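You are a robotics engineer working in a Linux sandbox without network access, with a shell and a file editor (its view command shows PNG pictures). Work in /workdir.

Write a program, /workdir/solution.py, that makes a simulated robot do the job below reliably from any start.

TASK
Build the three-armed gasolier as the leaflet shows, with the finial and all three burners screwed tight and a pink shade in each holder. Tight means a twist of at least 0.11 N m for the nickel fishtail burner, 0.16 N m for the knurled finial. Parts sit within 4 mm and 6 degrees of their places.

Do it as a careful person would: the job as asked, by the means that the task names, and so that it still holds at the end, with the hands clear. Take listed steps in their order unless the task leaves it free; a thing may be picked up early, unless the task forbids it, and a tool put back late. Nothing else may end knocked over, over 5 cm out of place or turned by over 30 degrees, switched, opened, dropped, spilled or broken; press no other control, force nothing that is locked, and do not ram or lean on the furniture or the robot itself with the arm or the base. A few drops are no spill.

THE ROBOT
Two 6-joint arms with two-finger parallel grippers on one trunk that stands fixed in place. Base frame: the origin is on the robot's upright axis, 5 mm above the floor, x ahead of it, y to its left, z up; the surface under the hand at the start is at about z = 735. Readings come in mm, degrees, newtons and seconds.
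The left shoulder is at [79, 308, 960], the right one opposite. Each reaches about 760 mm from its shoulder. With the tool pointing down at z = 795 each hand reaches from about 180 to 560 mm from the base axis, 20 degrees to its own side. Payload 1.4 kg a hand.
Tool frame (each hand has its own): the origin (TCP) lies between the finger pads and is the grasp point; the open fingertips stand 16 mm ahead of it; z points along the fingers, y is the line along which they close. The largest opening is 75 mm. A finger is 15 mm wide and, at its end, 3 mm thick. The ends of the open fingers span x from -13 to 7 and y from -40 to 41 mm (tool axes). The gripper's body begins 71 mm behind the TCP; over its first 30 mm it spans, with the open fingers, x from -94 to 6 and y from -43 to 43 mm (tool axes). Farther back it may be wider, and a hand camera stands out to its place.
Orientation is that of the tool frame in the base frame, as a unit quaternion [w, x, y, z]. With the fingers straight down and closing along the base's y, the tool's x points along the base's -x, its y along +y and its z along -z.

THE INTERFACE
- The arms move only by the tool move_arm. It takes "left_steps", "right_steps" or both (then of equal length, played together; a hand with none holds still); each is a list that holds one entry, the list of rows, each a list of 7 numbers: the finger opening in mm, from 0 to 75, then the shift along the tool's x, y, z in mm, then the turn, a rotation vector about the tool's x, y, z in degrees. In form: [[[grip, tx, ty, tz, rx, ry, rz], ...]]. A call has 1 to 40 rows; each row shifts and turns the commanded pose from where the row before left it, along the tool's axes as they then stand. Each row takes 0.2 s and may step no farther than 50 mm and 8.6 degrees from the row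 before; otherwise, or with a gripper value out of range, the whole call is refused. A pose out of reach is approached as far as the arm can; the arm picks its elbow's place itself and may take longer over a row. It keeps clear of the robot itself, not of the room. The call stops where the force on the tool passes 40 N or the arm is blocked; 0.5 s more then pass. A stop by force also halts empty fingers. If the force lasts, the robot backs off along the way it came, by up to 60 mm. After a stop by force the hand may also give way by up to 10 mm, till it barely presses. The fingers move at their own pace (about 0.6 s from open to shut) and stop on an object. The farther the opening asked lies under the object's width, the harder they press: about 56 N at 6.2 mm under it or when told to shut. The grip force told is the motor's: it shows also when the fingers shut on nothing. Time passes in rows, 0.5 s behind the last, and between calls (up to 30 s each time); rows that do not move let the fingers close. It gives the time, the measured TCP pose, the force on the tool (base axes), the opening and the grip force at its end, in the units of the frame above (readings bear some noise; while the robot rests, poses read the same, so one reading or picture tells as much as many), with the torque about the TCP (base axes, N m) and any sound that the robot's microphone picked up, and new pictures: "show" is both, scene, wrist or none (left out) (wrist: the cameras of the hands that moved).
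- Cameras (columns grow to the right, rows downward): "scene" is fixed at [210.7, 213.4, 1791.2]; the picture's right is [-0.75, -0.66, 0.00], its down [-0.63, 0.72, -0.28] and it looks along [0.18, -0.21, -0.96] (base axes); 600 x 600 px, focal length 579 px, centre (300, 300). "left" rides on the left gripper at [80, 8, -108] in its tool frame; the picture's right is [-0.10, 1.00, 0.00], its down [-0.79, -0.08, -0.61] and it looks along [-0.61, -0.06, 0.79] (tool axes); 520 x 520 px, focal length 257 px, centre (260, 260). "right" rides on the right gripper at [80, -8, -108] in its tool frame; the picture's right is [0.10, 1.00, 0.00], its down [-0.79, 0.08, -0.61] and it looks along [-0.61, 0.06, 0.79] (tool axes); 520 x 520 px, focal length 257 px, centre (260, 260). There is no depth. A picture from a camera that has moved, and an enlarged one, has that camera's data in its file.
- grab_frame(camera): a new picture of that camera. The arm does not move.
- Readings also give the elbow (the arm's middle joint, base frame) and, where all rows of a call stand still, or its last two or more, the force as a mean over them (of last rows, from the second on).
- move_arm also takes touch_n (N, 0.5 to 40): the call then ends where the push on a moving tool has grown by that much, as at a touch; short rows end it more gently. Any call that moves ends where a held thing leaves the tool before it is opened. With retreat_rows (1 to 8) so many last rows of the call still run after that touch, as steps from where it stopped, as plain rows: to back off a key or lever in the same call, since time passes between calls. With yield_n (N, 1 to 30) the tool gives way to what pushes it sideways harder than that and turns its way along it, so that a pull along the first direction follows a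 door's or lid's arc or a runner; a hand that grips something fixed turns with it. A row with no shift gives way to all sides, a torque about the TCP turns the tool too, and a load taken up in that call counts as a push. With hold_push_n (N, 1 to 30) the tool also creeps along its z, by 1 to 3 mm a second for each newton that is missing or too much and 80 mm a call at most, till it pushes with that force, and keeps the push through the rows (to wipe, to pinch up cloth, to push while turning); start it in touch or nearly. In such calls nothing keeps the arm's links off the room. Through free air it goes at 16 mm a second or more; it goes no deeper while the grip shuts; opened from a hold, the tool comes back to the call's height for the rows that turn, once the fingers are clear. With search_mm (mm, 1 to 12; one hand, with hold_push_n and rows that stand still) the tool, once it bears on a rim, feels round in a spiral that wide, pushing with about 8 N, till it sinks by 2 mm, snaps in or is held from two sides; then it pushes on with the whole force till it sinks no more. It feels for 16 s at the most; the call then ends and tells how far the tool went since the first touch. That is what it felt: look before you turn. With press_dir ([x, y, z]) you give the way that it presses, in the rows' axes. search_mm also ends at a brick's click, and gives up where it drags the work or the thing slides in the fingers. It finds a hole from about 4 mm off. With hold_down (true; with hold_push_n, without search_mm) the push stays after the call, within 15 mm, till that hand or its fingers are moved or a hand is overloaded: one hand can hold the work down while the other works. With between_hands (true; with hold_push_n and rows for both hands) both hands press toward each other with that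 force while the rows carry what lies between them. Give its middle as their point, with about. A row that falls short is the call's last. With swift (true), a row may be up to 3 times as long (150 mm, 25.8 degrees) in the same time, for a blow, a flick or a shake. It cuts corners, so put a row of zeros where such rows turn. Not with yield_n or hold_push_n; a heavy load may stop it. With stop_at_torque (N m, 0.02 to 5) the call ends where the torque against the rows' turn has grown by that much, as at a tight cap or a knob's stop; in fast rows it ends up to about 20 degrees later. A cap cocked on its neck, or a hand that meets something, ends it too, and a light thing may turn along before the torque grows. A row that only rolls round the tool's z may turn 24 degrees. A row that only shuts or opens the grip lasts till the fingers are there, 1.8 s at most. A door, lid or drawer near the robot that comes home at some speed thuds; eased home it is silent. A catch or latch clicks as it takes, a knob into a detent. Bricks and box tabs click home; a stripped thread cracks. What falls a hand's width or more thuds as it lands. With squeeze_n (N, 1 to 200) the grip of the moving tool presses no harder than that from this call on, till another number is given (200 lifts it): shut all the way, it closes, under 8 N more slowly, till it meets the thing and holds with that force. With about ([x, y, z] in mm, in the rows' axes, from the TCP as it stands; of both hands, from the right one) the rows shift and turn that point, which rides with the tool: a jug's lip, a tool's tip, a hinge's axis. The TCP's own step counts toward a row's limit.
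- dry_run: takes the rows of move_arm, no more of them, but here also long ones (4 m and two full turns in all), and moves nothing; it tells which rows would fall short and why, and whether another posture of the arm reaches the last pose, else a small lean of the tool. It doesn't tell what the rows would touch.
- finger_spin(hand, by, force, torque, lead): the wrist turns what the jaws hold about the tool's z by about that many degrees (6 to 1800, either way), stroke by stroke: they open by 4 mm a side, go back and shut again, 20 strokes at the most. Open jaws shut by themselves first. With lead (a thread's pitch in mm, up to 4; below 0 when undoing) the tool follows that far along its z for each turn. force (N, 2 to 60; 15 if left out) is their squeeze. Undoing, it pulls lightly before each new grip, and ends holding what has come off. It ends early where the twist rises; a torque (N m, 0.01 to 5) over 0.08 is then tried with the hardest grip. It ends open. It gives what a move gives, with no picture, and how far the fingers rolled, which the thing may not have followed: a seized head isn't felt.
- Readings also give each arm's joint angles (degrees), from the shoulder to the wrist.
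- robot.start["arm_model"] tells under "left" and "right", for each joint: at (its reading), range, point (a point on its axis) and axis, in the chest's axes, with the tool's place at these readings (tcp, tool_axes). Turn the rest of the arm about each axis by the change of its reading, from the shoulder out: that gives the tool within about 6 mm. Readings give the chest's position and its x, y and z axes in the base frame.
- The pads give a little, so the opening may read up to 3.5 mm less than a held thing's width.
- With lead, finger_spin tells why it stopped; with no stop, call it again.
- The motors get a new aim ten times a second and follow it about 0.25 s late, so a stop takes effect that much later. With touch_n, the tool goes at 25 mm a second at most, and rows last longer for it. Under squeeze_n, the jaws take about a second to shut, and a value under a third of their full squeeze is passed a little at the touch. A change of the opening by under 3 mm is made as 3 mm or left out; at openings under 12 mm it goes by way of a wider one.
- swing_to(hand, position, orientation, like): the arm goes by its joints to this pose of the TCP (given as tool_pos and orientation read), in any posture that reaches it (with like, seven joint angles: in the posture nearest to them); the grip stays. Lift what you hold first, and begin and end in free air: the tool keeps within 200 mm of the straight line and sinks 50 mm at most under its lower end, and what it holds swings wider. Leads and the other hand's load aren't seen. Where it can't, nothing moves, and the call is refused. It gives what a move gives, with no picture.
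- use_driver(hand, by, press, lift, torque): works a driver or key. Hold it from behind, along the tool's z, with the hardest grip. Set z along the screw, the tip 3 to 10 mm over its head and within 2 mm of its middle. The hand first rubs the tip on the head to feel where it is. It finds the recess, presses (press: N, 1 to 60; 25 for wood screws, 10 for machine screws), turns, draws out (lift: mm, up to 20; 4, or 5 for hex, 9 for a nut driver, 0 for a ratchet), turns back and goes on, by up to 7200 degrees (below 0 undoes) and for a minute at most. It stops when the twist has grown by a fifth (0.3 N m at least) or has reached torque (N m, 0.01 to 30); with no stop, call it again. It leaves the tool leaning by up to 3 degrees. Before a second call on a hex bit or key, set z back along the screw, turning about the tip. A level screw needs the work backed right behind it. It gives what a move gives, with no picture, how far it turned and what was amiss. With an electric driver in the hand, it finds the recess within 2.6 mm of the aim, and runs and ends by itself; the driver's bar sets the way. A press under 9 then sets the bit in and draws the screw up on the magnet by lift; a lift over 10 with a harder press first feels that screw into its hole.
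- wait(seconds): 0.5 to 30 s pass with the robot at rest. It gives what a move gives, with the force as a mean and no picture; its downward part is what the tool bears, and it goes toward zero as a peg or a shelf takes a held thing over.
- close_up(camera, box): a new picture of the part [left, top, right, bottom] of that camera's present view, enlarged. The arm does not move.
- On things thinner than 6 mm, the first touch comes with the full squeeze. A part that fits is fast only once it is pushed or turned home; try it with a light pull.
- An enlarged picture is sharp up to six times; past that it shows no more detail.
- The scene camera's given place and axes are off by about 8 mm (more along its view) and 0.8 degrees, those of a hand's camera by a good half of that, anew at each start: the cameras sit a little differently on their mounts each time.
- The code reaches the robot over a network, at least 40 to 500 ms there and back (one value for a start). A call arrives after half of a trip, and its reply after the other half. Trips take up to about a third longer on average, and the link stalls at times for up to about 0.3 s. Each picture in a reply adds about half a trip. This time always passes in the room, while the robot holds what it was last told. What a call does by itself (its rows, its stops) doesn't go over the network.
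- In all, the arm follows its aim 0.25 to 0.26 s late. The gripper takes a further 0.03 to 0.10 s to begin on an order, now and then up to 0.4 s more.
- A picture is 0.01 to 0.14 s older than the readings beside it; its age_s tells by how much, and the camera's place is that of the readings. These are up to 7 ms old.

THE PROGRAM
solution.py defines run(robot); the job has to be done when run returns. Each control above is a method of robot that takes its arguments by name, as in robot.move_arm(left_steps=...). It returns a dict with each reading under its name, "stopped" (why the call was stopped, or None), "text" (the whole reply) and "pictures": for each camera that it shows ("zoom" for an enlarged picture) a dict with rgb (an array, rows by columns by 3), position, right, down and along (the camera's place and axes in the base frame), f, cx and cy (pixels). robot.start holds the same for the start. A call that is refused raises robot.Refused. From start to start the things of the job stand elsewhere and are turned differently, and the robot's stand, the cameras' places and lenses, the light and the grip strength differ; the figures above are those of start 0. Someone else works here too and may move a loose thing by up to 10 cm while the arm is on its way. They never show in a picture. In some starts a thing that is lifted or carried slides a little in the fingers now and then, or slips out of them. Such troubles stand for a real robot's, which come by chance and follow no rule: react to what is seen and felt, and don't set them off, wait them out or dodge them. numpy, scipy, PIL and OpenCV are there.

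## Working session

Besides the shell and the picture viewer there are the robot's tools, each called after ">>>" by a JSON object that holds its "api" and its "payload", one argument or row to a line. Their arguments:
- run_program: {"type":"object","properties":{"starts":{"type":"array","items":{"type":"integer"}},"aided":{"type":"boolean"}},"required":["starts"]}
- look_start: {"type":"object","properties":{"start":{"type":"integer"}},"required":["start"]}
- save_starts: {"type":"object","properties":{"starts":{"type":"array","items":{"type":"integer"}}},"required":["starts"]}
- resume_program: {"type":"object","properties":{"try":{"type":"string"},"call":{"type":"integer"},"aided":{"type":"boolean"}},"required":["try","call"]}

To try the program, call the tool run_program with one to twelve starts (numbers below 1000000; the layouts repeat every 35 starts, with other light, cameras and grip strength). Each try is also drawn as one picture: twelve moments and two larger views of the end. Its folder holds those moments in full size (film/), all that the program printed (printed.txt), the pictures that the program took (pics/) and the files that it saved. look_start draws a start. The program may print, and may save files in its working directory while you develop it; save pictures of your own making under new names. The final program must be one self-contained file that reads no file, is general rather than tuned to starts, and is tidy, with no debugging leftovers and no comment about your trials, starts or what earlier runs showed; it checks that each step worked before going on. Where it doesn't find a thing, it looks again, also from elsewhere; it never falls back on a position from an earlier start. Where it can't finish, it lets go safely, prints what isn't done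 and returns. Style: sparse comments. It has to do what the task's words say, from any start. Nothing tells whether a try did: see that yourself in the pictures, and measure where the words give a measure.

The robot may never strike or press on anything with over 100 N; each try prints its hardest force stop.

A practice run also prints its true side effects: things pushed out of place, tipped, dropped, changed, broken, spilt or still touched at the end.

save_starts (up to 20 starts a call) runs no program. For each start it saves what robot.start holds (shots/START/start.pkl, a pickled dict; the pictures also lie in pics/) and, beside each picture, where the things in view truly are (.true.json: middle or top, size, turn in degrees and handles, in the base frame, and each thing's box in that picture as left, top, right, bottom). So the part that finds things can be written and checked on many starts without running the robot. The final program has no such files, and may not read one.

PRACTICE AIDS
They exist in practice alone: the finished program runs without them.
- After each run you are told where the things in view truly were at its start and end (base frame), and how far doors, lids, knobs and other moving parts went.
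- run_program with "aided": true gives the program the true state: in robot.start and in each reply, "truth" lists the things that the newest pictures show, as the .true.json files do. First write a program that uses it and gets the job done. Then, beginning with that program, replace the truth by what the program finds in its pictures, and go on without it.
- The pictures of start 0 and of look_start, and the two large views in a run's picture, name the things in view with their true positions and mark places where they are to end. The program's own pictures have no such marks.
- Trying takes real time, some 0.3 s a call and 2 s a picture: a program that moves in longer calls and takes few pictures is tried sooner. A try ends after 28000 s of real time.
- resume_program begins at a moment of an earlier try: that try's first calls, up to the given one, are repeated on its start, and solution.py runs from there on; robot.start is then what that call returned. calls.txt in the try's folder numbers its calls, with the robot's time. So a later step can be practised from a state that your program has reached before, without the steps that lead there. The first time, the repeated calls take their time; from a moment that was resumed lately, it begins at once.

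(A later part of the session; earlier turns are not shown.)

```bash
cd /workdir && cat src/world.py
```

```text
# ---- One Kalman filter holds the errors of the arms and cameras together with the poses of all things.

JOINT_OFFSET, JOINT_OFFSET_SD = (0, 0.35, 0.1, 0.6, 0, 0), (0.3, 0.5, 0.5, 3, 1.8, 2.4)
JOINT_FLEX = np.array([0, 0.045, 0, 0.43, 0.76, 0])  # degrees to the N m
JOINT_LASH = np.array([0.15, 0.04, 0.01, 0.015, 0.05, 0.045])
JOINT_WANDER = np.array([0.09, 0.06, 0.06, 0.12, 0.12, 0.12])
STAND_SHIFT = np.array([1, 1, 0, 0, 0, 1.5])
SLIDE = np.array([4.5, 0.8, 4.5, 3.5, 8, 3.5])
BOARDS = ('board', 'rack')
FIXTURES = BOARDS + ('leaflet',)
ROUND = ('cover', 'finial', 'holder', 'burner', 'shade')
AREAS = {'stand': 10000, 'arm': 1300, 'holder': 1700, 'cover': 2100, 'burner': 520, 'finial': 520, 'shade': 3600}

Fit = namedtuple('Fit', 'T weight rest edges share')


def about(centre, step):
    """A shift, and a turn about centre."""
    R = rot(step[3:])
    return pose(R, centre - R @ centre + step[:3])


def step_to(centre, T):
    return np.r_[apply(T, centre) - centre, rotvec(T[:3, :3])]


def twists(points, axes):
    return np.hstack([np.radians(np.cross(points, axes)), axes]).T


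class Node:
    """A frame that rides on its parent. Its errors are counted in its own axes, about its centre."""

    def __init__(self, local, parent=None, centre=(0, 0, 0)):
        self.local, self.parent, self.centre = local, parent, np.array(centre, float)

    @property
    def T(self):
        return self.parent.T @ self.local if self.parent else self.local

    @property
    def place(self):
        return apply(self.T, self.centre)

    def twists(self):
        R = self.T[:3, :3]
        return np.hstack([np.vstack([R, 0 * R]), twists(self.place, R.T)])

    def correct(self, step):
        self.local = self.local @ about(self.centre, step)


class Thing(Node):
    def __init__(self, kind, local, parent=None):
        super().__init__(local, parent, SHAPES[kind].middle * [kind == 'arm', 0, 1])
        self.kind, self.shape = kind, SHAPES[kind]
        self.belief = self.best_scale = 0.0
        self.seen = self.missed = -1
        self.searches, self.settled = 0, False

    def sliding(self):
        J = np.linalg.solve(self.twists(), Node(self.parent.T, centre=(0, 0, 9)).twists()) * SLIDE
        return J @ J.T

    def nearest(self, T):
        """Of the poses in which this thing looks the same as at T, the one nearest to its present pose."""
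        if self.kind in ROUND:
            return pose(turning(self.T[:3, 2], T[:3, 2]) @ self.T[:3, :3], T[:3, 3])
        turns = SOCKETS if self.kind == 'stand' else SOCKETS[:1]
        return max((T @ pose(S[:3, :3]) for S in turns), key=lambda A: A[:3, 0] @ self.T[:3, 0])


class Hand(Node):
    """The true tool frame, from the motors' readings and the errors of the joints."""

    def __init__(self, name):
        foot = np.array([60, 300 * SIDE[name], 960])
        super().__init__(None, Node(about(foot, np.array([0, 0, 0, 0, -0.86, 0])), centre=foot))
        self.name, self.q, self.width, self.weight = name, None, 75.0, 0.0
        self.offset, self.wander, self.lash = np.array(JOINT_OFFSET, float), np.zeros(6), np.zeros(6)

    def error(self, q):
        points, axes, T = arm_frames(self.name, q)
        masses = [(1.2, points[1:3].mean(0), 1), (1.0, points[2:4].mean(0), 2), (0.45, points[4], 3),
                  (0.9, apply(T, [-44, 0, -90]), 5), (self.weight / 9.81, T[:3, 3], 5)]
        torque = sum(kg * 9.81e-3 * (np.cross(UP, at - points) * axes).sum(1) * (np.arange(6) <= last)
                     for kg, at, last in masses)
        return self.offset + self.wander + JOINT_FLEX * torque

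    def correct(self, step):
        self.offset, self.wander = self.offset + step[:6], self.wander + step[6:]
        self.joints = self.q + self.error(self.q) + self.lash
        self.points, self.axes, self.local = arm_frames(self.name, self.joints)

    def twists(self):
        base = self.parent.T
        return np.tile(twists(apply(base, self.points), self.axes @ base[:3, :3].T), 2)

    def solve(self, T):
        return joints_for(self.name, inv(self.parent.T) @ T, self.offset)

    def poses(self, joints):
        return self.parent.T @ arm_frames(self.name, joints)[2]

    def solids(self, T=None, width=None):
        T, width = self.T if T is None else T, self.width if width is None else width
        return [(PALMS[self.name], T)] + [(FINGERS[s], T @ pose(None, (0, s * width / 2, 0))) for s in (1, -1)]

    def balls(self, joints=None):
        centres, radii = link_balls(self.name, *((self.points, self.axes) if joints is None
                                                 else arm_frames(self.name, joints)[:2]))
        return apply(self.parent.T, centres), radii

    def gripper(self, width):
        balls = gripper_balls(self.name)
        return balls[:, :3] + np.outer(balls[:, 4], (0, width / 2, 0)), balls[:, 3]


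@lru_cache(None)
def rest_turns(kind):
    """The ways in which a part can lie on a level top."""
    if kind == 'arm':
        return [rot(v) for v in ([0, 3, 0], [0, -28, 0], [80, 0, 0], [-80, 0, 0])]
    tilts = {'stand': [0], 'finial': [0, 90, 113], 'burner': [0, 88], 'shade': [0, 76, 89, 180]}.get(kind, [0, 180])
    return [rot([0, tilt, 0]) for tilt in tilts]


class World:
    def __init__(self):
        self.slots, self.P = {}, np.zeros((0, 0))
        self.things, self.cameras, self.hints, self.looks = [], {}, [], 0
        self.hands = {name: Hand(name) for name in HANDS}
        for hand in self.hands.values():
            self.add(hand.parent, (12, 3, 3, 0.2, 0.4, 0.2))
            self.add(hand, np.r_[JOINT_OFFSET_SD, JOINT_WANDER])
        self.table = self.add(Node(pose(None, (0, 0, 740))), (0, 0, 8, 0, 0, 0))
        self.nipple_votes = np.zeros(3)

    def add(self, node, sd):
        self.slots[node], node.prior = len(self.P) + np.arange(len(sd)), np.array(sd, float)
        self.P = block_diag(self.P, np.diag(np.square(sd)))
        if isinstance(node, Thing):
            self.things.append(node)
        return node

    def remove(self, thing):
        gone = self.slots.pop(thing)
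        self.things.remove(thing)
        self.P = np.delete(np.delete(self.P, gone, 0), gone, 1)
        self.slots = {node: at - 6 * (at > gone[0]) for node, at in self.slots.items()}

    def all(self, *kinds):
        return [t for t in self.things if t.kind in kinds]

    def one(self, kind):
        return next(iter(self.all(kind)), None)

    def loose(self, *kinds):
        return [t for t in self.all(*(kinds or COUNT)) if t.parent is None and t.kind != 'stand']

    def lacking(self, kind):
        return sum(t.belief >= 1.3 or bool(t.parent) for t in self.all(kind)) < COUNT[kind]

    def held(self, hand):
        return next((t for t in self.things if t.parent is hand), None)

    def other(self, hand):
        return next(h for h in self.hands.values() if h is not hand)

    @property
    def level(self):
        return self.table.local[2, 3]

    @property
    def room(self):
        """The frame on the table midway between the two boards."""
        a, b = self.one('board').T, self.one('rack').T
        y = unit(np.median([a[:3, 1], b[:3, 1], unit(b[:3, 3] - a[:3, 3]), self.one('leaflet').T[:3, 1]], 0) * (1, 1, 0))
        return pose(np.column_stack([np.cross(y, UP), y, UP]), (a[:3, 3] + b[:3, 3]) / 2)

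    def jacobian(self, node, against=None):
        """How the errors move a node against another one, or against the base, in the node's axes."""
        J = np.zeros((6, len(self.P)))
        for link, sign in ((node, 1), (against, -1)):
            while link:
                if link in self.slots:
                    J[:, self.slots[link]] += sign * link.twists()
                link = link.parent
        return np.linalg.solve(node.twists(), J)

    def covariance(self, node, against=None):
        J = self.jacobian(node, against)
        return J @ self.P @ J.T

    def update(self, H, misses, noise, gate=np.inf):
        S = H @ self.P @ H.T + noise
        if misses @ np.linalg.solve(S, misses) > gate:
            return False
        gain = np.linalg.solve(S, H @ self.P).T
        self.P -= gain @ S @ gain.T
        self.P, step = (self.P + self.P.T) / 2, gain @ misses
        for node, at in self.slots.items():
            node.correct(step[at])
        return True

    def loosen(self, node, sd, frame=None):
        """The node may have moved by so much along and about its own axes, or those of another frame."""
        J = np.eye(6) if frame is None else np.linalg.solve(node.twists(), Node(frame).twists())
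        self.P[np.ix_(self.slots[node], self.slots[node])] += J @ np.diag(np.square(sd)) @ J.T

    def jolt(self, size):
        """A touch may have shifted the stand, and the arms in their sockets."""
        stand = self.one('stand')
        self.loosen(stand, size * STAND_SHIFT)
        for arm in self.all('arm'):
            if arm.parent is stand:
                self.loosen(arm, (0, 0, 0.1, 0.2, 0.3, 0.6), arm.T)

    def slide(self, part, size):
        """A held part may have slid between the fingers."""
        self.P[np.ix_(self.slots[part], self.slots[part])] += size ** 2 * part.sliding()

    def doubt(self, node, share):
        """Gives up some of what was learnt about a camera and its arm."""
        while node:
            at = self.slots[node]
            self.P[at, at] += (share * node.prior) ** 2
            node = node.parent

    def put(self, thing, parent, local, sd):
        """Forgets where a thing was."""
        at = self.slots[thing]
        self.P[at] = self.P[:, at] = 0
        self.P[at, at] = np.square(sd)
        thing.parent, thing.local, thing.settled = parent, local, False

    def attach(self, thing, parent):
        A = np.eye(len(self.P))
        A[self.slots[thing]] = self.jacobian(thing, parent)
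        self.P = A @ self.P @ A.T
        thing.local, thing.parent, thing.settled = inv(parent.T) @ thing.T if parent else thing.T, parent, False

    def read(self, reply):
        for name, hand in self.hands.items():
            q = np.delete(reply[name + '_joint angles'], 2)
            points, axes, T = arm_frames(name, q)
            J = twists(points - T[:3, 3], axes)[:3]
            q = q + J.T @ np.linalg.solve(J @ J.T + 4 * np.eye(3), reply[name + '_tool_pos'] - T[:3, 3])
            if hand.q is not None:
                hand.lash = np.clip(hand.lash - (q - hand.q), -JOINT_LASH, JOINT_LASH)
                self.stir(hand, np.abs(q - hand.q))
            hand.q, hand.width = q, reply[name + '_width']
            hand.correct(np.zeros(12))

    def stir(self, hand, moved):
        """A move leaves the joints a little differently than they read."""
        kept, at = np.exp(-moved.max() / 25 - np.clip(moved - 0.05, 0, 0.25)), self.slots[hand][6:]
        self.P[at] *= kept[:, None]
        self.P[:, at] *= kept
        self.P[at, at] += (1 - kept ** 2) * JOINT_WANDER ** 2
        hand.wander = hand.wander * kept

    def view(self, name, data):
        if name not in self.cameras:
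            axes = Rotation.from_matrix(np.column_stack([data[k] for k in ('right', 'down', 'along')]))
            T, hand = pose(axes.as_matrix(), data['position']), self.hands.get(name)
            if hand:
                T = inv(arm_frames(name, hand.q)[2]) @ T
            self.cameras[name] = self.add(Node(T, hand), (3, 3, 4.5, 0.3, 0.3, 0.3) if hand else (6, 6, 10, 0.6, 0.6, 0.6))
        self.looks += 1
        return View(self, self.cameras[name], Picture(data['rgb'], data['f'], (data['cx'] - 0.5, data['cy'] - 0.5)))

    def in_sight(self, eye, points, things, hands=None):
        """Whether nothing of these things and of the robot lies between each point and the eye."""
        length, way = np.linalg.norm(eye - points, axis=1) - 25, unit(eye - points)
        clear, solids = np.ones(len(points), bool), [(PLATE, np.eye(4))]
        solids += [(t.shape, raised(t.T, -3) if t.kind in BOARDS else t.T) for t in things]
        for hand in self.hands.values() if hands is None else hands:
            solids += hand.solids()
            centres, radii = hand.balls()
            reach = np.clip(way @ (eye - centres).T, 0, length[:, None])
            clear &= (np.linalg.norm(eye - way[:, None] * reach[..., None] - centres, axis=2) > radii).all(1)
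        for shape, T in solids:
            near = clear & (np.linalg.norm(np.cross(way, apply(T, shape.middle) - eye), axis=1) < shape.radius)
            if near.any():
                clear[near] = np.isinf(shape.hit(apply(inv(T), points[near]), way[near] @ T[:3, :3], length[near]))
        return clear

    def ground(self, points, margin=0.0):
        """The height of the table or board under each point, with the boards taken wider by margin."""
        height = np.full(points.shape[:-1], self.level)
        for board in self.all(*BOARDS):
            x = np.abs(apply(inv(board.T), points)[..., :2])
            height[(x < board.shape.high[:2] + margin).all(-1)] = self.level + BOARD_TOP
        return height

    def supported(self, kind, T):
        """Whether a part at this pose would neither float nor lie in the table."""
        corners = apply(T, SHAPES[kind].corners)
        gap = (corners[:, 2] - self.ground(corners)).min()
        return gap > -20 and (gap < 16 or any(t.shape.distance(apply(inv(t.T), corners)).min() < 6
                                              for t in self.things if t.kind != kind))

    def rest_on(self, thing, height, sd):
        """Its lowest point lies so high above the table."""
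        T = thing.T
        low = thing.shape.corners[(thing.shape.corners @ T[2, :3]).argmin()]
        H = np.r_[T[2, :3], 0, 0, 0] @ self.jacobian(thing, self.table)
        return self.update(H[None], np.array([self.level + height - apply(T, low)[2]]), np.eye(1) * sd ** 2, 16)

    def settle(self, thing):
        """Once a part is seen to lie clear of the boards' edges, it is known to rest level."""
        C, corners = self.covariance(thing, self.table), apply(thing.T, thing.shape.corners)
        low = corners[corners[:, 2] < corners[:, 2].min() + BOARD_TOP + 2]
        height = 0.0 if thing.kind == 'stand' else self.ground(low, 4).max() - self.level
        up = thing.T[2, :3]
        way = unit(np.r_[up[:2] + 1e-9, 0])
        miss = min((np.degrees(np.arccos(R[2, 2]) - np.arccos(np.clip(up[2], -1, 1))) for R in rest_turns(thing.kind)),
                   key=abs)
        axes = np.array([np.cross(way, UP), way])[:2 if abs(up[2]) > 0.9 else 1]
        if thing.kind != 'stand':
            crowded = any(t.shape.distance(apply(inv(t.T), corners[corners[:, 2] > low[:, 2].min() + 3])).min() < 2
                          for t in self.things if t is not thing)
            if (crowded or self.ground(low, -4).min() - self.level < height or thing.kind == 'arm'
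                    or np.trace(axes @ C[3:, 3:] @ axes.T) > 6 or abs(miss) > 4):
                return
        if self.update(axes @ self.jacobian(thing)[3:], np.r_[miss, 0][:len(axes)],
                       np.eye(len(axes)) * (0.1 if thing.kind == 'stand' else 0.5 if len(axes) > 1 else 1.5) ** 2, 12):
< truncated lines 331-438 >
...+ (20 * misses / reach) ** 2)
            else:
                misses, sure = level.nearest_edges(u, n, reach)
            length = np.linalg.norm(np.diff(u, axis=0), axis=1)
            weight = np.sqrt(sure * min(0.5, np.median(length) / 8))
            J = np.hstack([G, np.radians(np.cross(edges[:, :3] - thing.centre, G))]) * weight[:, None]
            T, moved = trial.T, step_to(thing.centre, inv(start) @ trial.T)
            trial.correct(np.linalg.solve(C @ J.T @ J + np.eye(6), C @ J.T @ (weight * misses) - moved))
        Q, L = np.linalg.qr(J)
        return Fit(T, L, Q.T @ (weight * misses), np.average(sure * (np.abs(misses) < 1.2), weights=0.3 + edges[:, 9]),
                   self.share(trial, others)[1] if thing.kind in COUNT else 1.0)

    def noise(self, thing, fit):
        """The noise of a fit, allowing for faults of the part's model."""
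        depth, size = self.depth(thing), min(0.6 * thing.shape.radius, 80)
        way, fault = unit(apply(inv(thing.T), self.camera.place) - thing.centre), 0.1 + 0.15 * depth / self.picture.f
        fault *= 2 if thing.kind not in COUNT else max(1, 30 * depth / self.picture.f / thing.shape.radius)
        floor = fault ** 2 * block_diag(np.eye(3) + np.outer(way, way) * (0.6 * depth / size) ** 2,
                                        np.eye(3) * np.degrees(1 / size) ** 2)
        return (np.eye(6) + fit.weight @ floor @ fit.weight.T) * max(1, 0.36 / max(fit.edges, 0.1)) ** 4

    def use(self, thing, fit, gate=30):
        misses = fit.rest + fit.weight @ step_to(thing.centre, inv(thing.T) @ fit.T)
        H = fit.weight @ self.world.jacobian(thing, self.camera)
        return self.world.update(H, misses, self.noise(thing, fit), gate)

    def rate(self, kind, poses, others, slide):
        """How well the silhouette of each pose covers the net's mask, after sliding it by up to so many mm."""
        shape, eye = SHAPES[kind], inv(self.camera.T)
        middle = apply(eye @ poses[0], shape.middle)
        level, across = self.picture.at(NET_SCALE * middle[2]), turning(UP, unit(middle)).T[:2]
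        square = lambda n: (np.indices((n, n)).reshape(2, -1).T / (n - 1) * 2 - 1) @ across
        grid, slides = middle + 1.1 * shape.radius * square(36 if kind == 'arm' else 22), slide * square(11)
        back = np.linalg.inv(eye @ poses)
        ways, starts = unit(grid) @ back[:, :3, :3].transpose(0, 2, 1), np.repeat(back[:, None, :3, 3], len(grid), 1)
        far = shape.hit(starts.reshape(-1, 3), ways.reshape(-1, 3), np.inf).reshape(len(poses), -1, 1)
        met = np.isfinite(far)
        model = part_coordinates(kind, starts + ways * np.where(met, far, 0)) * met
        X = grid + slides[:, None]
        wide = middle + (1.1 * shape.radius + slide) * square(30)
        free = self.unhidden(apply(self.camera.T, wide), others)[cKDTree(wide).query(X)[1]]
        share = level.read(level.mask(kind), X) * free
        told = np.stack([level.read(cells, X) for cells in level.cells[-2:]], -1)
        gain = 2 * share - 0.9 * free - 0.1 - 0.5 * share * (told ** 2).sum(2)
        score = (met[..., 0] @ gain.T - 0.5 * (model ** 2).sum(2) @ share.T
                 + model.reshape(len(poses), -1) @ (told * share[..., None]).reshape(len(slides), -1).T)
        area = AREAS[kind] / np.sum((grid[1] - grid[0]) ** 2)
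        return score.max(1) / area, slides[score.argmax(1)] @ self.camera.T[:3, :3].T

    def merit(self, kind, fit, others):
        return fit.edges + 0.5 * self.rate(kind, fit.T[None], others, 0)[0][0]

    def search(self, kind, way, others, slide):
        """The best fit for a part that lies somehow on the table along that ray, with its merit."""
        shape, eye, world, poses = SHAPES[kind], self.camera.place, self.world, []
        for R in rest_turns(kind):
            height = R[2] @ shape.middle - (shape.corners @ R[2]).min()
            at = lambda z: eye + way * (z + height - eye[2]) / way[2]
            place = at(world.level if kind == 'stand' else world.ground(at(world.level + 5)[None])[0])
            yaws = range(0, 120, 15) if kind == 'stand' else range(0, 360, 10) if kind == 'arm' else range(0, 360, 20)
            for yaw in yaws[:1 if abs(R[2, 2]) > 0.9999 and kind != 'stand' else None]:
                poses.append(pose(rot([0, 0, yaw]) @ R, place) @ pose(None, -shape.middle))
        poses, found, tried = np.array(poses), [(0.0, None)], []
        scores, slides = self.rate(kind, poses, others, slide)
        for i in np.argsort(-scores):
            T = pose(None, slides[i]) @ poses[i]
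            if scores[i] < max(0.08, 0.6 * scores.max()) or len(tried) > 3:
                break
            if kind != 'stand':
                if any(np.abs((T - other)[:3, :3] * [kind == 'arm', 0, 1]).max() < 0.6 for other in tried):
                    continue
                tried.append(T)
            R, tilt = np.kron(np.eye(2), T[:3, :3]), 1.5 if kind == 'stand' else 9
            C = block_diag(6 * np.eye(3) + 30 * np.outer(way, way) / way[2] ** 2, np.diag([tilt, tilt, 7]) ** 2)
            fit = self.fit(Thing(kind, T), R.T @ C @ R, others)
            if fit and fit.share > (0.3 if fit.edges > 0.45 else 0.45) and world.supported(kind, fit.T):
                found.append((self.merit(kind, fit, others), fit))
        return max(found, key=lambda pair: pair[0])

    def adopt(self, thing, fit):
        """Takes a fit as a fresh start for a thing."""
        world, T = self.world, thing.nearest(fit.T)
        fit = fit._replace(T=T, weight=fit.weight @ np.kron(np.eye(2), fit.T[:3, :3].T @ T[:3, :3]))
        world.put(thing, None, fit.T, (30, 30, 30, 10, 10, 10 * (thing.kind not in ROUND)))
        self.use(thing, fit, np.inf)
        under = world.ground(apply(thing.T, thing.shape.corners)) - world.level
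        world.rest_on(thing, (under.min() + under.max()) / 2, 3 + under.std())
        thing.searches, thing.best_scale = 1, self.worth(thing, [t for t in world.things if t is not thing])

    def track(self, thing):
        """Finds a known thing again. Tells whether it is there; None where the picture cannot say."""
        world, scale = self.world, self.picture.f / self.depth(thing)
        others, C = [t for t in world.things if t is not thing], world.covariance(thing, self.camera)
        turn = 80 / thing.shape.radius
        C += np.diag([0.7, 0.7, 0.7, turn, turn, turn * (thing.kind not in ROUND)]) ** 2
        if thing.kind in FIXTURES:
            if scale < 0.45 or self.picture.size / scale < 280:
                return None
            fit = self.fit(thing, C + np.diag([8, 8, 0, 0, 0, 2]) ** 2, others)
            if fit and fit.edges > 0.25 and not self.use(thing, fit, 20) and fit.edges > 0.35:
                world.loosen(thing, (6, 6, 0, 0, 0, 1.5))
                world.doubt(self.camera, 0.05)
                self.use(thing, fit, 60)
            return None
        shown, share = self.share(thing, others)
        if shown < (0.1 if thing.kind == 'stand' else 0.25) or scale * thing.shape.radius < 11:
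            return None
        scale = min(scale, 3) * shown ** (1 if isinstance(thing.parent, Hand) else 2)
        fit = self.fit(thing, C, others)
        alike = bool(fit and fit.share > (0.25 if thing.parent else 0.45))
        poor = not alike or fit.edges < 0.25
        mounted, held = isinstance(thing.parent, Thing), isinstance(thing.parent, Hand)
        if (held or mounted and shown > 0.4) and (poor or fit.edges < 0.4) and scale > 0.6:
            if mounted:
                J, tilt = 3 * world.jacobian(thing)[:, world.slots[world.one('stand')]] * STAND_SHIFT, min(1.5 * turn, 4.5)
                wide = np.diag([2, 2, 2, tilt, tilt, 1.5 * (thing.kind not in ROUND)]) ** 2 + J @ J.T
            else:
                wide = thing.sliding()
            rival = self.fit(thing, C + wide, others)
            if rival and rival.edges > max(0.4, fit.edges + 0.1 if fit else 0):
                fit, alike = rival, True
        doubted = poor or thing.searches < 3 or scale > 1.3 * thing.best_scale
        way = unit(thing.place - self.camera.place)
        if not thing.parent and shown > 0.6 and doubted and scale > min(1.0, 0.7 * thing.best_scale) and way[2] < -0.2:
            merit, rival = self.search(thing.kind, way, others, 12)
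            thing.searches, thing.best_scale = thing.searches + 1, max(thing.best_scale, scale)
            if rival and rival.edges > 0.25 and merit > (self.merit(thing.kind, fit, others) + 0.07 if alike else 0):
                self.adopt(thing, rival)
                return True
        if fit and (alike and fit.edges > 0.15 or fit.edges > 0.4):
            if self.use(thing, fit, 12):
                return True
            firm = self.fit(thing, world.covariance(thing, self.camera) + np.diag([0.1, 0.1, 0.1, 0, 0, 0]), others)
            if firm and firm.edges > fit.edges - 0.04:
                self.use(thing, firm, 20)
                return True
            if alike and fit.edges > 0.36 and (held or shown > 0.4 and scale > min(1.0, 0.7 * thing.best_scale)):
                if held:
                    world.slide(thing, min(1, 0.25 + np.linalg.norm(apply(fit.T, thing.centre) - thing.place) / 4))
                else:
                    world.loosen(thing, (2, 2, 2, 2 * turn, 2 * turn, 3 * (thing.kind not in ROUND)))
                world.doubt(self.camera, 0.03)
                if mounted:
                    world.jolt(2)
                thing.settled = False
                return self.use(thing, fit) or None
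        return False if shown > 0.5 and share < 0.3 and not alike else None

    def discover(self, kind):
        """Explains patches of a kind's mask that no known thing covers, by new or moved parts."""
        world, eye, R = self.world, self.camera.place, self.camera.T[:3, :3]
        dip = max(0.3, -(R @ self.picture.rays(np.full(2, self.picture.size / 2)))[2])
        level = self.picture.at(NET_SCALE * (eye[2] - world.level) / dip)
        rows, columns = np.nonzero(level.mask(kind) > 0.5)
        ways = level.rays(4.0 * np.column_stack([columns, rows]) + 1.5) @ R.T
        far = (eye[2] - world.level - 12) / np.maximum(-ways[:, 2], 0.01)
        points = eye + ways * far[:, None]
        known = [t for t in world.all('leaflet', 'nipple', *COUNT) if t.parent or t.seen == world.looks]
        left = np.zeros(level.mask(kind).shape, np.uint8)
        left[rows, columns] = 2 - (world.in_sight(eye, points + 60 * ways, known) & world.at_work(points))
        left = ((left == 1) & (cv2.dilate(left, None) == 1)).astype(np.uint8)
        patches = (cv2.connectedComponents(cv2.dilate(left, None))[1] * left)[rows, columns]
        areas = np.bincount(patches, (4 * far / level.f) ** 2 * (ways @ R[:, 2]) ** 3 * (patches > 0), 1)
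        for patch in np.argsort(-areas)[:4]:
            own = patches == patch
            if areas[patch] < 0.3 * AREAS[kind]:
                break
            way = unit(ways[own].mean(0))
            if self.picture.f / far[own].mean() / (way @ R[:, 2]) * SHAPES[kind].radius < 12 or way[2] > -0.2:
                continue
            slide = SHAPES[kind].radius * (0.3 if 0.7 < areas[patch] / AREAS[kind] < 1.4 else 0.6)
            merit, fit = self.search(kind, way, known + world.all('rack'), slide)
            if merit > 0.45 and fit.edges > 0.22:
                self.enter(kind, fit, merit)
                return True
            world.hints.append((kind, points[own].mean(0)))
        return False

    def enter(self, kind, fit, merit):
        world, thing = self.world, Thing(kind, fit.T)
        apart = lambda t: np.linalg.norm(t.place - thing.place)
        unseen = [t for t in world.all(kind) if not t.parent and t.seen < world.looks
                  and (apart(t) < 25 or t.missed > t.seen and apart(t) < 150 or kind == 'stand')]
        worth, thing = self.worth(thing, []), min(unseen, key=apart) if unseen else world.add(thing, np.zeros(6))
        if thing.missed > thing.seen or worth > 0.7 * thing.best_scale:
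            self.adopt(thing, fit)
        thing.seen, thing.belief = world.looks, max(merit, thing.belief)
        if kind == 'stand' and not unseen:
            world.things.append(Thing('nipple', np.eye(4), thing))

    def find_nipple(self):
        world, stand = self.world, self.world.one('stand')
        points = apply(stand.T, [72 * S[:3, 0] + 12 * UP for S in SOCKETS])
        level = self.picture.at(NET_SCALE * self.depth(stand))
        share = level.read(level.mask('stand'), apply(inv(self.camera.T), points))
        world.nipple_votes += (share - 0.15) * self.unhidden(points, world.all(*COUNT))
        world.one('nipple').local = pose(SOCKETS[world.nipple_votes.argmax()][:3, :3])

    def find_fingers(self):
        """The fingers' outlines tell how the camera sits on its hand."""
        hand = self.camera.parent
        for shape, T in hand.solids(np.eye(4))[1:]:
            finger = Node(T, hand, (-10, 0, -10))
            finger.kind, finger.shape = 'finger', shape
            fit = self.fit(finger, self.world.covariance(finger, self.camera), [])
            if fit and fit.edges > 0.35:
                self.use(finger, fit._replace(weight=fit.weight / 4, rest=fit.rest / 4))

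    def study(self):
        """Brings the world up to date with this picture."""
        world = self.world
        for thing in sorted(world.all(*FIXTURES), key=lambda t: np.linalg.norm(t.place - self.camera.place)):
            self.track(thing)
        for kind in COUNT:
            for thing in sorted(world.all(kind), key=self.depth):
                there = self.track(thing)
                if there:
                    thing.seen, thing.belief = world.looks, min(thing.belief + 0.5, 2.0)
                elif there is False:
                    thing.missed, thing.belief = world.looks, thing.belief - 1.1
            if kind == 'stand' and not any(t.seen > t.missed for t in world.all(kind)):
                self.discover(kind)
        for kind in tuple(COUNT)[1:]:
            for _ in range(COUNT[kind] - sum(bool(t.parent) or t.seen == world.looks for t in world.all(kind))):
                if not self.discover(kind):
                    break
        for thing in world.loose() + world.all('stand'):
            doubled = any(np.linalg.norm(t.place - thing.place) < 14 and (t.seen, t.belief) >= (thing.seen, thing.belief)
                          for t in world.all(*COUNT) if t is not thing)
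            surplus = thing.belief < 1.3 and thing.seen < world.looks - 12 and not world.lacking(thing.kind)
            if (thing.belief < 0 or doubled or surplus) and thing.kind != 'stand':
                world.remove(thing)
            elif thing.seen == world.looks and not thing.settled and thing.searches > 1:
                world.settle(thing)
        if world.one('stand') and world.one('stand').seen == world.looks:
            self.find_nipple()
```

```bash
cd /workdir && sed -n 328,440p src/world.py
```

```text
                return
        if self.update(axes @ self.jacobian(thing)[3:], np.r_[miss, 0][:len(axes)],
                       np.eye(len(axes)) * (0.1 if thing.kind == 'stand' else 0.5 if len(axes) > 1 else 1.5) ** 2, 12):
            thing.settled = self.rest_on(thing, height, 0.4)

    def at_work(self, points):
        """Whether points lie over the part of the table where the job's things can be."""
        x, y, _ = apply(inv(self.room), points).T
        return (x > TABLE_EDGE - 35) & (x < 400) & (y > -615) & (y < np.where(x < 95, 580, 430)) & (points[..., 0] < 900)

    def find_boards(self, views):
        """Matches the two parts boards, side by side, against what the views show on the table's plane."""
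        grid = np.stack(np.meshgrid(np.arange(-100, 1000, 8), np.arange(-800, 900, 8), self.level + BOARD_TOP), -1)
        grid, shown = grid[:, :, 0], []
        for view in views:
            X, picture = apply(inv(view.camera.T), grid), view.picture
            steep = np.clip(-2 * unit(grid - view.camera.place)[..., 2], 0, 1) ** 2
            shown.append(picture.read(picture.mask('board'), X) * picture.shows(X) * steep)
        shown, best = np.max(shown, 0).astype('f4'), (0.35, None)
        around = grid[:141, :137] - grid[70, 68]
        for yaw in range(-60, 61, 2):
            x = np.abs(around @ rot([0, 0, yaw]))
            pair = np.clip(np.minimum(145 - x[..., 0], 135 - np.abs(x[..., 1] - BOARDS_APART / 2)) / 16, 0, 1)
            match = cv2.filter2D(shown, -1, pair / pair.sum(), borderType=cv2.BORDER_CONSTANT)
            if match.max() > best[0]:
                best = match.max(), pose(rot([0, 0, yaw]), grid.reshape(-1, 3)[match.argmax()] - BOARD_TOP * UP)
        if best[1] is not None:
            for kind, x, y, sd in (('board', 0, -1, 15), ('rack', 0, 1, 15), ('leaflet', 210, 0, 25)):
                local = inv(self.table.T) @ best[1] @ pose(None, (x, y * BOARDS_APART / 2, 0))
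                self.add(Thing(kind, local, self.table), (sd, sd, 0.2, 0.05, 0.05, sd / 5))
        return best[1] is not None


class View:
    """One picture, with the camera that took it."""

    def __init__(self, world, camera, picture):
        self.world, self.camera, self.picture = world, camera, picture

    def depth(self, thing):
        return max(apply(inv(self.camera.T), thing.place)[2], 300 if thing.kind in FIXTURES else 80)

    def unhidden(self, points, things):
        shown = self.picture.shows(apply(inv(self.camera.T), points))
        shown[shown] = self.world.in_sight(self.camera.place, points[shown], things)
        return shown

    def edges(self, thing, others, most):
        edges = thing.shape.edges(apply(inv(thing.T), self.camera.place))
        edges = edges[self.picture.shows(apply(inv(self.camera.T) @ thing.T, edges[:, :3]))]
        edges = edges[::len(edges) // most + 1]
        return edges[self.unhidden(apply(thing.T, edges[:, :3] + 0.45 * edges[:, 6:9]), others + [thing])]

    def share(self, thing, others):
        """How much of a thing is in view, and how much of that looks like it."""
        points = apply(thing.T, thing.shape.skin(thing.shape.radius / 4))
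        points = points[self.unhidden(points, others)]
        if not len(points):
            return 0.0, 0.0
        level = self.picture.at(NET_SCALE * self.depth(thing))
        return (len(points) / len(thing.shape.skin(thing.shape.radius / 4)),
                level.read(level.mask(thing.kind), apply(inv(self.camera.T), points)).mean())

    def worth(self, thing, others):
        return min(self.picture.f / self.depth(thing), 3) * self.share(thing, others)[0] ** 2

    def align(self, thing, edges, C):
        """Searches among the poses that C allows for the one whose outline suits the picture best."""
        M, depth, rng = inv(self.camera.T) @ thing.T, self.depth(thing), np.random.default_rng(0)
        picture, level = self.picture.at(min(self.picture.f, 2 * depth)), self.picture.at(NET_SCALE * depth)
        _, n, G = picture.project_edges(M, edges)
        lever, outline = edges[:, :3] - thing.centre, edges[:, 9] > 0
        J, stiffness = np.hstack([G, np.radians(np.cross(lever, G))]), np.linalg.inv(C)
        mean, spread = np.zeros(6), 1.7 * C
        for _ in range(9):
            pixels = np.sqrt(((J @ spread) * J).sum(1).mean())
            if pixels < 0.8:
                break
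            blur = 1.2 * 2 ** np.clip(np.round(np.log2(pixels / 2.4)), 0, 4)
            steps = mean + rng.normal(size=(200, 6)) @ np.linalg.cholesky(spread).T
            X = apply(M, lever @ rot(-steps[:, 3:]) + thing.centre + steps[:, None, :3])
            score = picture.agreement(picture.pixels(X), n, blur).mean(1) if blur < 6 else 0
            if thing.kind != 'finger':
                mask = cv2.GaussianBlur(level.mask(thing.kind), (0, 0), blur * level.f / picture.f / 4)
                X = X[:, outline]
                out = np.insert(n[outline], 2, 0, 1) * X[..., 2:] * (blur / picture.f + 2 / level.f)
                score = score + 0.5 * (level.read(mask, X - out) - level.read(mask, X + out)).mean(1)
            best = steps[np.argsort(0.002 * ((steps @ stiffness) * steps).sum(1) - score)[:22]]
            mean, spread = best.mean(0), 0.2 * spread + 0.8 * (best - mean).T @ (best - mean) / len(best)
        return mean

    def fit(self, thing, C, others):
        """Fits a thing's edges to the picture, from where it is thought to be with covariance C."""
        start, depth, C = thing.T, self.depth(thing), C + 0.01 * np.eye(6)
        trial, picture = copy(thing), self.picture.at(min(self.picture.f, 3.2 * depth))
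        trial.local, trial.parent = start, None
        edges = self.edges(trial, others, 300)
        if edges[:, 9].sum() < 12:
            return None
        if thing.kind not in FIXTURES:
            trial.correct(self.align(trial, edges, C))
        for reach in (60, 45, 30, 20, 14, 2.2, 1.6, 1.4) if thing.kind in FIXTURES else (4, 3, 2.2, 1.6, 1.4):
            if reach in (30, 4, 2.2):
                edges = self.edges(trial, others, 700)
            if edges[:, 9].sum() < 12:
                return None
            level = self.picture.at(NET_SCALE * depth) if reach > 4 else picture
            u, n, G = level.project_edges(inv(self.camera.T) @ trial.T, edges)
            if reach > 4:
                misses, sure = level.mask_edges(thing.kind, u, n, reach)
                sure *= edges[:, 9] * (edges[:, 2] < (10 if thing.kind == 'rack' else np.inf)) / (4 + (20 * misses / reach) ** 2)
            else:
                misses, sure = level.nearest_edges(u, n, reach)
```

```bash
cd /workdir && cat src/motion.py
```

```text
# ---- Moving. The soft joints stick; shaking the aim to and fro lets them slide to where they are meant to be.

SHAKE = np.array([0.7, 1.7, -1.5, 1.0, 1.0, 1.2])
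JOINT_SAG = np.array([0, -0.04, -0.23, 0.09, 0, 0])
JOINT_GIVE = np.degrees(1e-3 / np.array([80, 80, 80, 10, 10, 10]))  # degrees to the N mm


class Trouble(Exception):
    """A step did not go as planned."""


class Slip(Trouble):
    """The fingers have lost their hold."""


class Blocked(Trouble):
    """There is no clear way; nothing has moved."""


def clearance(world, hand, T, width, load=None, ignore=(), extra=(), alone=False):
    """The room that is left round an arm, and round what it holds, at each of some tool poses."""
    centres, radii = hand.gripper(width)
    tips = np.flatnonzero(centres[:, 2] > 0)
    if load:
        skin = apply(load.local, load.shape.skin(load.shape.radius / 3))
        centres, radii = np.vstack([centres, skin]), np.r_[radii, np.ones(len(skin))]
    links, sizes = hand.balls(hand.solve(T)[0])
    X, r = np.concatenate([apply(T, centres), links[:, 4:]], 1).astype('f4'), np.r_[radii, sizes[4:]]
    gap = np.minimum(X[..., 2] - world.ground(X, 3) - r, 40)
    if alone:
        gap[:, tips] *= 6  # fingertips may come close to the table
    wide = np.flatnonzero(radii > 12)
    gap[:, wide] = np.minimum(gap[:, wide], np.linalg.norm(X[:, wide, None] - links[:, None, :5], axis=3).min(2)
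                              - radii[wide] - sizes[0])
    solids = [(t.shape, t.T) for t in world.things + list(extra)
              if t is not load and t not in ignore and t.kind not in BOARDS]
    solids += [(RACK_SOCKETS, world.one('rack').T)] + [(s, np.eye(4)) for s in TRUNK]
    low, high, room = X.min((0, 1)), X.max((0, 1)), world.room
    for shape, at in solids + [(s, room) for s in FURNITURE]:
        middle = apply(at, shape.middle)
        if np.linalg.norm(middle - np.clip(middle, low, high)) < shape.radius + 80:
            x = (X - at[:3, 3].astype('f4')) @ at[:3, :3].astype('f4')
            out = np.abs(x - shape.middle.astype('f4')) - (shape.high - shape.middle).astype('f4')
            near = np.maximum(np.maximum(out[..., 0], out[..., 1]), out[..., 2]) < gap + r
            if near.any():
                gap[near] = np.minimum(gap[near], shape.distance(x[near]) - r[np.nonzero(near)[1]])
    if alone:
        return gap.min(1)
    other = world.other(hand)
    (a, ra), (b, rb) = other.gripper(other.width), other.balls()
    a, ra = np.vstack([apply(other.T, a[::3]), b]), np.r_[ra[::3] + 15, rb]
    apart = cdist(X[:, ::2].reshape(-1, 3), a) - ra
    return np.minimum(gap.min(1), (apart.min(1).reshape(len(X), -1) - r[::2] - 10).min(1))


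def fill_in(joints, step):
    legs = [np.linspace(a, b, int(np.abs((b - a) * (1, 1, 1, 0.6, 0.5, 0.35)).max() / step) + 2)[1:]
            for a, b in zip(joints, joints[1:])]
    return np.vstack([joints[0]] + legs)


def find_path(world, hand, goal, width):
    """Joint angles on a clear way to a tool pose. What the hand holds stays low and over the table."""
    load, rng = world.held(hand), np.random.default_rng(world.looks)
    start, end, ends = hand.joints, hand.solve(goal)[0], np.array([hand.T, goal])
    tight = np.maximum(clearance(world, hand, ends, width, load), (-np.inf, -1)) - 2

    def lifted(T, z):
        for inward in range(0, 200, 20):
            q, margin = hand.solve(pose(None, inward * unit((hand.parent.place - T[:3, 3]) * (1, 1, 0)))
                                   @ raised(T, max(0, z - T[2, 3])))
            if margin > 1 or q[2] > 70:
                break
        return np.clip(q, Q_LOW + hand.offset + 1, Q_HIGH + hand.offset - 1)

    def ways():
        yield [start, end]
        for z in ends[:, 2, 3].min() + np.array([25, 50, 75, 100, 130, 160, 200, 250]):
            yield [start, lifted(ends[0], z), lifted(goal, z), end]
        for n in range(200):
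            a, b = (lifted(pose(None, rng.normal(size=3) * (n % 2) * 40) @ T, T[2, 3] + rng.uniform(0, 60 + n)) for T in ends)
            via = (a + b) / 2 + rng.normal(size=6) * (1, 1, 1, 1, 1, 2) * (4 + n / 10)
            yield [start, a, np.clip(via, Q_LOW + 8, Q_HIGH - 8), b, end]

    best = -np.inf, None
    for n, way in enumerate(ways()):
        T = hand.poses(fill_in(way, 1.5))
        near = np.linalg.norm(T[:, None, :3, 3] - ends[:, :3, 3], axis=2)
        gap, x = clearance(world, hand, T, width, load), apply(inv(world.room), T[:, :3, 3])[:, 0]
        spare = (gap - np.minimum((tight + 0.15 * near).min(1), 22)).min()
        if load:
            spare = min(spare, (x.min() + 8 - min(x[0], x[-1], TABLE_EDGE + 60)) / 4)
        if spare > best[0] and (gap > np.minimum((tight + 0.1 * np.maximum(near - 40, 0)).min(1), 7)).all():
            best = spare, way
        if best[0] > -max(n - 6, 0) ** 0.6:
            break
    if best[1] is None:
        raise Blocked('no clear way for the %s hand' % hand.name)
    return best[1]


class Rig:
    """The robot, and what it knows."""

    def __init__(self, robot):
        self.robot, self.world, self.reply = robot, World(), robot.start
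        self.world.read(robot.start)
        self.hands = list(self.world.hands.values())
        for hand in self.hands:
            hand.aim, hand.grip, hand.sag, hand.parked = self.reading(hand), 75.0, JOINT_SAG, False

    def reading(self, hand):
        w, x, y, z = self.reply[hand.name + '_orientation']
        return pose(Rotation.from_quat([x, y, z, w]).as_matrix(), self.reply[hand.name + '_tool_pos'])

    def call(self, control, **arguments):
        try:
            self.reply = getattr(self.robot, control)(**arguments)
        except self.robot.Refused as refusal:
            raise Trouble(str(refusal))
        self.world.read(self.reply)
        return self.reply['stopped']

    def aim_afresh(self, hand):
        """Rows count from the commanded pose, which is unknown after a stop; this sets it to where the hand is."""
        hand.aim, hand.weight, hand.sag = self.reading(hand), 0.0, JOINT_SAG
        with suppress(Trouble):
            self.call('swing_to', hand=hand.name, **{name: list(self.reply[hand.name + key]) for name, key in (
                ('position', '_tool_pos'), ('orientation', '_orientation'), ('like', '_joint angles'))})

    def play(self, hand, joints, weight=None, **options):
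        """Sends the arm through these true joint angles, one row each."""
        joints = [q - hand.error(q - hand.offset) for q in joints]
        weights = np.interp(range(len(joints)), (-1, min(4, len(joints) - 1)), (hand.weight, hand.weight if weight is None else weight))
        give = np.outer(weights, np.cross(hand.axes, hand.local[:3, 3] - hand.points)[:, 2] * JOINT_GIVE)
        rows, hand.weight = [], weights[-1]
        for T in arm_frames(hand.name, np.clip(joints + hand.sag + give, Q_LOW, Q_HIGH))[2]:
            whole = step_to(np.zeros(3), inv(hand.aim) @ T)
            for left in range(1 + int(max(np.linalg.norm(whole[:3]) / 49, np.linalg.norm(whole[3:]) / 8.5)), 0, -1):
                step = step_to(np.zeros(3), inv(hand.aim) @ T) / left
                rows.append([hand.grip, *step[:3].round(1).tolist(), *step[3:].round(2).tolist()])
                hand.aim = hand.aim @ pose(rot(rows[-1][4:]), rows[-1][1:4])
        hand.parked = False
        for first in range(0, len(rows), 40):
            stopped = self.call('move_arm', **{hand.name + '_steps': [rows[first:first + 40]]}, **options)
            held_back = 'out of reach' in self.reply['text']
            if stopped or held_back:
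                break
        short = joints[-1] - hand.q
        failed = stopped or np.abs(short).max() > (3 if held_back else 8)
        if failed or held_back:
            log('HELD BACK', short, [l for l in self.reply['text'].split('\n') if 'out of reach' in l])
            self.aim_afresh(hand)
        if failed:
            raise (Slip if 'left the tool' in str(stopped) else Trouble)(stopped or 'the %s arm fell short' % hand.name)
        return short * (not held_back)

    def set_grip(self, hand, width, **options):
        hand.grip = float(np.clip(width, 0, 75))
        if self.call('move_arm', **{hand.name + '_steps': [[[hand.grip] + [0] * 6]]}, **options):
            self.aim_afresh(hand)

    def travel(self, hand, goal, width=None):
        world, opening = self.world, hand.width
        if width is not None and (width < opening or clearance(world, hand, hand.T[None], width)[0] > 3):
            hand.grip = opening = float(width)
        joints = fill_in(find_path(world, hand, goal, opening), 0.25)
        T = hand.poses(joints)
        turns = np.linalg.norm(rotvec(T[:-1, :3, :3].transpose(0, 2, 1) @ T[1:, :3, :3]), axis=1)
        rows = np.maximum(np.linalg.norm(np.diff(T[:, :3, 3], axis=0), axis=1) / 36, turns / 7.5)
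        from_ends = np.minimum(np.cumsum(rows), np.cumsum(rows[::-1])[::-1])
        time = np.cumsum(rows * np.maximum(1, 2.5 - from_ends))
        self.play(hand, joints[1 + np.searchsorted(time, np.linspace(0, time[-1], int(time[-1]) + 2)[1:])])
        if width not in (None, hand.grip):
            self.set_grip(hand, width)

    def glide(self, hand, goal, shake=0.8, free=True, speed=6.0, rows=10, weight=None):
        """Goes straight to a tool pose and settles there. Free means that nothing is touched."""
        start = hand.T
        step = step_to(np.zeros(3), inv(start) @ goal)
        n = int(max(np.linalg.norm(step[:3]), 2 * np.linalg.norm(step[3:])) / speed) + 1
        shares = np.minimum(np.arange(1, n + rows + 2) / n, 1)
        joints, margin = hand.solve(np.array([start @ about(np.zeros(3), s * step) for s in shares]))
        if margin[-1] < -3:
            raise Trouble('out of reach')
        size = np.r_[np.full(n, shake), np.linspace(shake, min(shake, 0.3), rows), 0]
        short = self.play(hand, joints + np.outer(size * (-1.0) ** np.arange(len(size)), SHAKE), weight)
        if free and shake > 0.6:
            hand.sag = hand.sag + short - 0.7 * np.clip(short, -0.3, 0.3)
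            if np.abs(hand.sag - JOINT_SAG).max() > 0.9:
                log('SAG', hand.name, 10 * hand.sag)
                self.aim_afresh(hand)

    def settle(self, hand, goal):
        for near_enough in (0.6, 0.7, 0.8, 1, 1):
            self.glide(hand, goal, rows=12)
            log('off', (hand.T - goal)[:3, 3], 10 * (hand.solve(goal)[0] - hand.joints), 10 * hand.lash, 10 * hand.sag)
            if np.linalg.norm((hand.T - goal)[:2, 3]) < near_enough:
                break

    def look(self, camera, centre=None, size=None, box=None):
        """Studies a new picture: the whole view, or enlarged to show so many mm round a point."""
        world = self.world
        if centre is not None:
            whole, X = self.lenses[camera], apply(inv(world.cameras[camera].T), centre)
            if not whole.shows(X):
                return None
            side = int(np.clip(size * whole.f / X[2], whole.size / 6, whole.size))
            corner = np.clip(whole.pixels(X) - side / 2, 0, whole.size - side).astype(int)
            box = [*corner.tolist(), *(corner + side).tolist()] if side < 0.9 * whole.size else None
        reply = self.robot.close_up(camera=camera, box=box) if box else self.robot.grab_frame(camera=camera)
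        view = world.view(camera, *reply['pictures'].values())
        view.study()
        return view

    @cached_property
    def lenses(self):
        return {name: Picture(p['rgb'], p['f'], (p['cx'], p['cy'])) for name, p in self.robot.start['pictures'].items()}

    def inspect(self, things, cameras=('scene',) + HANDS, around=None):
        """Looks closely at some things with each camera that has a fair sight of them."""
        world = self.world
        for name in sorted(cameras, key=lambda name: np.linalg.norm(world.cameras[name].place - things[0].place)):
            points = np.vstack([apply(t.T, t.shape.skin(t.shape.radius / 4)) for t in things])
            points = points if around is None else points[np.linalg.norm(points - around, axis=1) < 95]
            view = View(world, world.cameras[name], self.lenses[name])
            if view.unhidden(points, [t for t in world.things if t not in things]).mean() > 0.35:
                middle = (points.min(0) + points.max(0)) / 2
                across = (points - middle) @ turning(UP, unit(middle - view.camera.place))[:, :2]
                self.look(name, middle, max(2.2 * np.linalg.norm(across, axis=1).max() + 30, 130))

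    def face(self, hand, point, distance, cost=None, height=110):
        """Takes a hand to where its camera sees a point from about that distance."""
        world, rng, n = self.world, np.random.default_rng(self.world.looks), 4000
        outward = point - hand.parent.place
        heading = np.degrees(np.arctan2(outward[1], outward[0]))
        R = (rot(np.outer(heading + rng.uniform(-30, 30, n), UP)) @ rot(np.outer(rng.uniform(-60, 20, n), (0, 1, 0)))
             @ rot(np.outer(rng.uniform(-130, 130, n), UP)) @ rot(np.outer(rng.uniform(-35, 35, n), (0, 1, 0)))
             @ tool_rotation(0))
        mount, far = world.cameras[hand.name].local, distance * rng.uniform(0.85, 1.5, n)
        rays = unit(np.column_stack([rng.uniform(-0.6, 0.6, n), rng.uniform(-0.75, -0.35, n), np.ones(n)]))
        T = np.tile(np.eye(4), (n, 1, 1))
        T[:, :3, :3], T[:, :3, 3] = R, point - (R @ apply(mount, rays * far[:, None])[..., None])[..., 0]
        (q, margin), eyes = hand.solve(T), (T @ mount)[:, :3, 3]
        costs = (np.linalg.norm((q - hand.joints) * (1, 1, 1, 0.5, 0.5, 0.4), axis=1) / 150 + far / distance
                 + (cost(T) if cost else unit(point - eyes)[:, 2]))
        order = [i for i in np.argsort(costs) if margin[i] > 5 and T[i, 2, 3] > world.level + height][:150]
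        things = [t for t in world.things if t.shape.distance(apply(inv(t.T), point)) > 15]
        order = np.array(order)[clearance(world, hand, T[order], 75) > 30] if order else ()
        for i in islice((i for i in order if world.in_sight(eyes[i], point[None], things, [world.other(hand)])[0]), 3):
            with suppress(Blocked):
                return self.travel(hand, T[i], 75)
        raise Blocked('no place to look from')

    def scan(self, camera, points):
        """Looks over those of these points on the table that a camera can see. Gives the others."""
        world = self.world
        view = View(world, world.cameras[camera], self.lenses[camera])
        left = view.unhidden(points, world.all('leaflet', 'stand', 'shade')) & (unit(points - view.camera.place)[:, 2] < (-0.2 if camera == 'scene' else -0.45))
        hidden = points[~left]
        while left.any():
            apart = cdist(*[unit(points[left] - view.camera.place)] * 2)
            together = apart * np.linalg.norm(points[left] - view.camera.place, axis=1)[:, None] < 160
            best = np.argmax(together.sum(1) * together[:, apart.sum(1).argmax()])
            self.look(camera, points[left][best], 400)
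            left[left] = ~together[best]
        return hidden

    def take_stock(self):
        """Looks over the table, and from nearer where that is not enough, till every part is known."""
        world = self.world
        grid = np.stack(np.meshgrid(np.arange(TABLE_EDGE + 15, 330, 40), np.arange(-560, 560, 40), 20), -1).reshape(-1, 3)
        grid = apply(world.room, grid)
        grid, world.hints, visited = grid[world.at_work(grid)], world.hints[-3:], [np.zeros(3)]
        self.scan('scene', grid)
        unseen = self.scan('right', self.scan('left', grid))
        for _ in range(16):
            for thing in world.loose() + world.all('stand'):
                if thing in world.things and thing.belief < 1.3:
                    self.inspect([thing])
            if not any(map(world.lacking, COUNT)):
                return
            unseen = unseen if len(unseen) else grid
            leads = [t.place for t in world.loose() if t.belief < 1.3 and world.lacking(t.kind)]
            leads += [point for kind, point in world.hints if world.lacking(kind)]
            leads = np.array([point for point in leads if cdist([point], visited).min() > 40])
            places = leads if len(leads) else unseen
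            visited.append(places[(cdist(places, places) < 110).sum(1).argmax()])
            unseen = unseen[np.linalg.norm(unseen - visited[-1], axis=1) > 45]
            hand = min(self.hands, key=lambda h: np.linalg.norm(h.parent.place - visited[-1]))
            with suppress(Trouble):
                self.make_way(hand)
                self.face(hand, visited[-1], 270, height=170)
                self.look(hand.name, visited[-1], 300)
                unseen = self.scan(hand.name, unseen)

    def wake(self):
        """Finds the boards, which give the frame for everything else on the table."""
        world = self.world
        views = [world.view(name, self.robot.start['pictures'][name]) for name in HANDS + ('scene',)]
        for view in views[:2]:
            view.find_fingers()
        for turn in (0, 25, -50):
            if turn:
                for hand in self.hands:
                    self.play(hand, [hand.joints + (0, 0, 0, 0, 0, turn)])
                views = [world.view(name, self.robot.grab_frame(camera=name)['pictures'][name]) for name in world.cameras]
            if world.find_boards(views):
                for view in views:
                    view.study()
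                return
        raise Trouble('the parts boards are not to be seen')

    def park(self, hand, busy=None):
        """Takes a hand to its own side, where it watches the stand, clear of the other hand's next pose."""
        world, other, stand = self.world, self.world.other(hand), self.world.one('stand')

        def outline(hand, T):
            ends = apply(T, [(0, 0, 0), (90, 0, -110), (-90, 0, -70), (-44, 0, -200)])
            return np.concatenate([ends, hand.balls(hand.solve(T)[0])[0][:, 6::2]], 1)

        def crowding(T):
            if busy is None:
                return np.zeros(len(T))
            taken = outline(other, np.array([busy, raised(busy, 70)])).reshape(-1, 3)
            return np.maximum(170 - cdist(outline(hand, T).reshape(-1, 3), taken).reshape(len(T), -1).min(1), 0)

        def cost(T):
            ends = outline(hand, T)[:, :4]
            return (np.maximum(330 - np.linalg.norm((ends - stand.place)[..., :2], axis=2).min(1), 0)
                    + np.maximum(290 - (SIDE[hand.name] * ends[..., 1]).min(1), 0)
                    + 0.3 * abs(T[:, 2, 3] - world.level - 220) + 2 * crowding(T)) / 30

        if stand and not world.held(hand) and not (hand.parked and crowding(hand.T[None])[0] < 30):
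            distance = np.linalg.norm(stand.place - (290, 430 * SIDE[hand.name], 1080))
            self.face(hand, stand.place + 50 * UP, 0.85 * distance, cost, 170)
            hand.parked = True

    def make_way(self, hand, T=None):
        try:
            self.park(self.world.other(hand), T)
        except Blocked:
            with suppress(Blocked):
                self.park(hand)
                self.park(self.world.other(hand), T)
```

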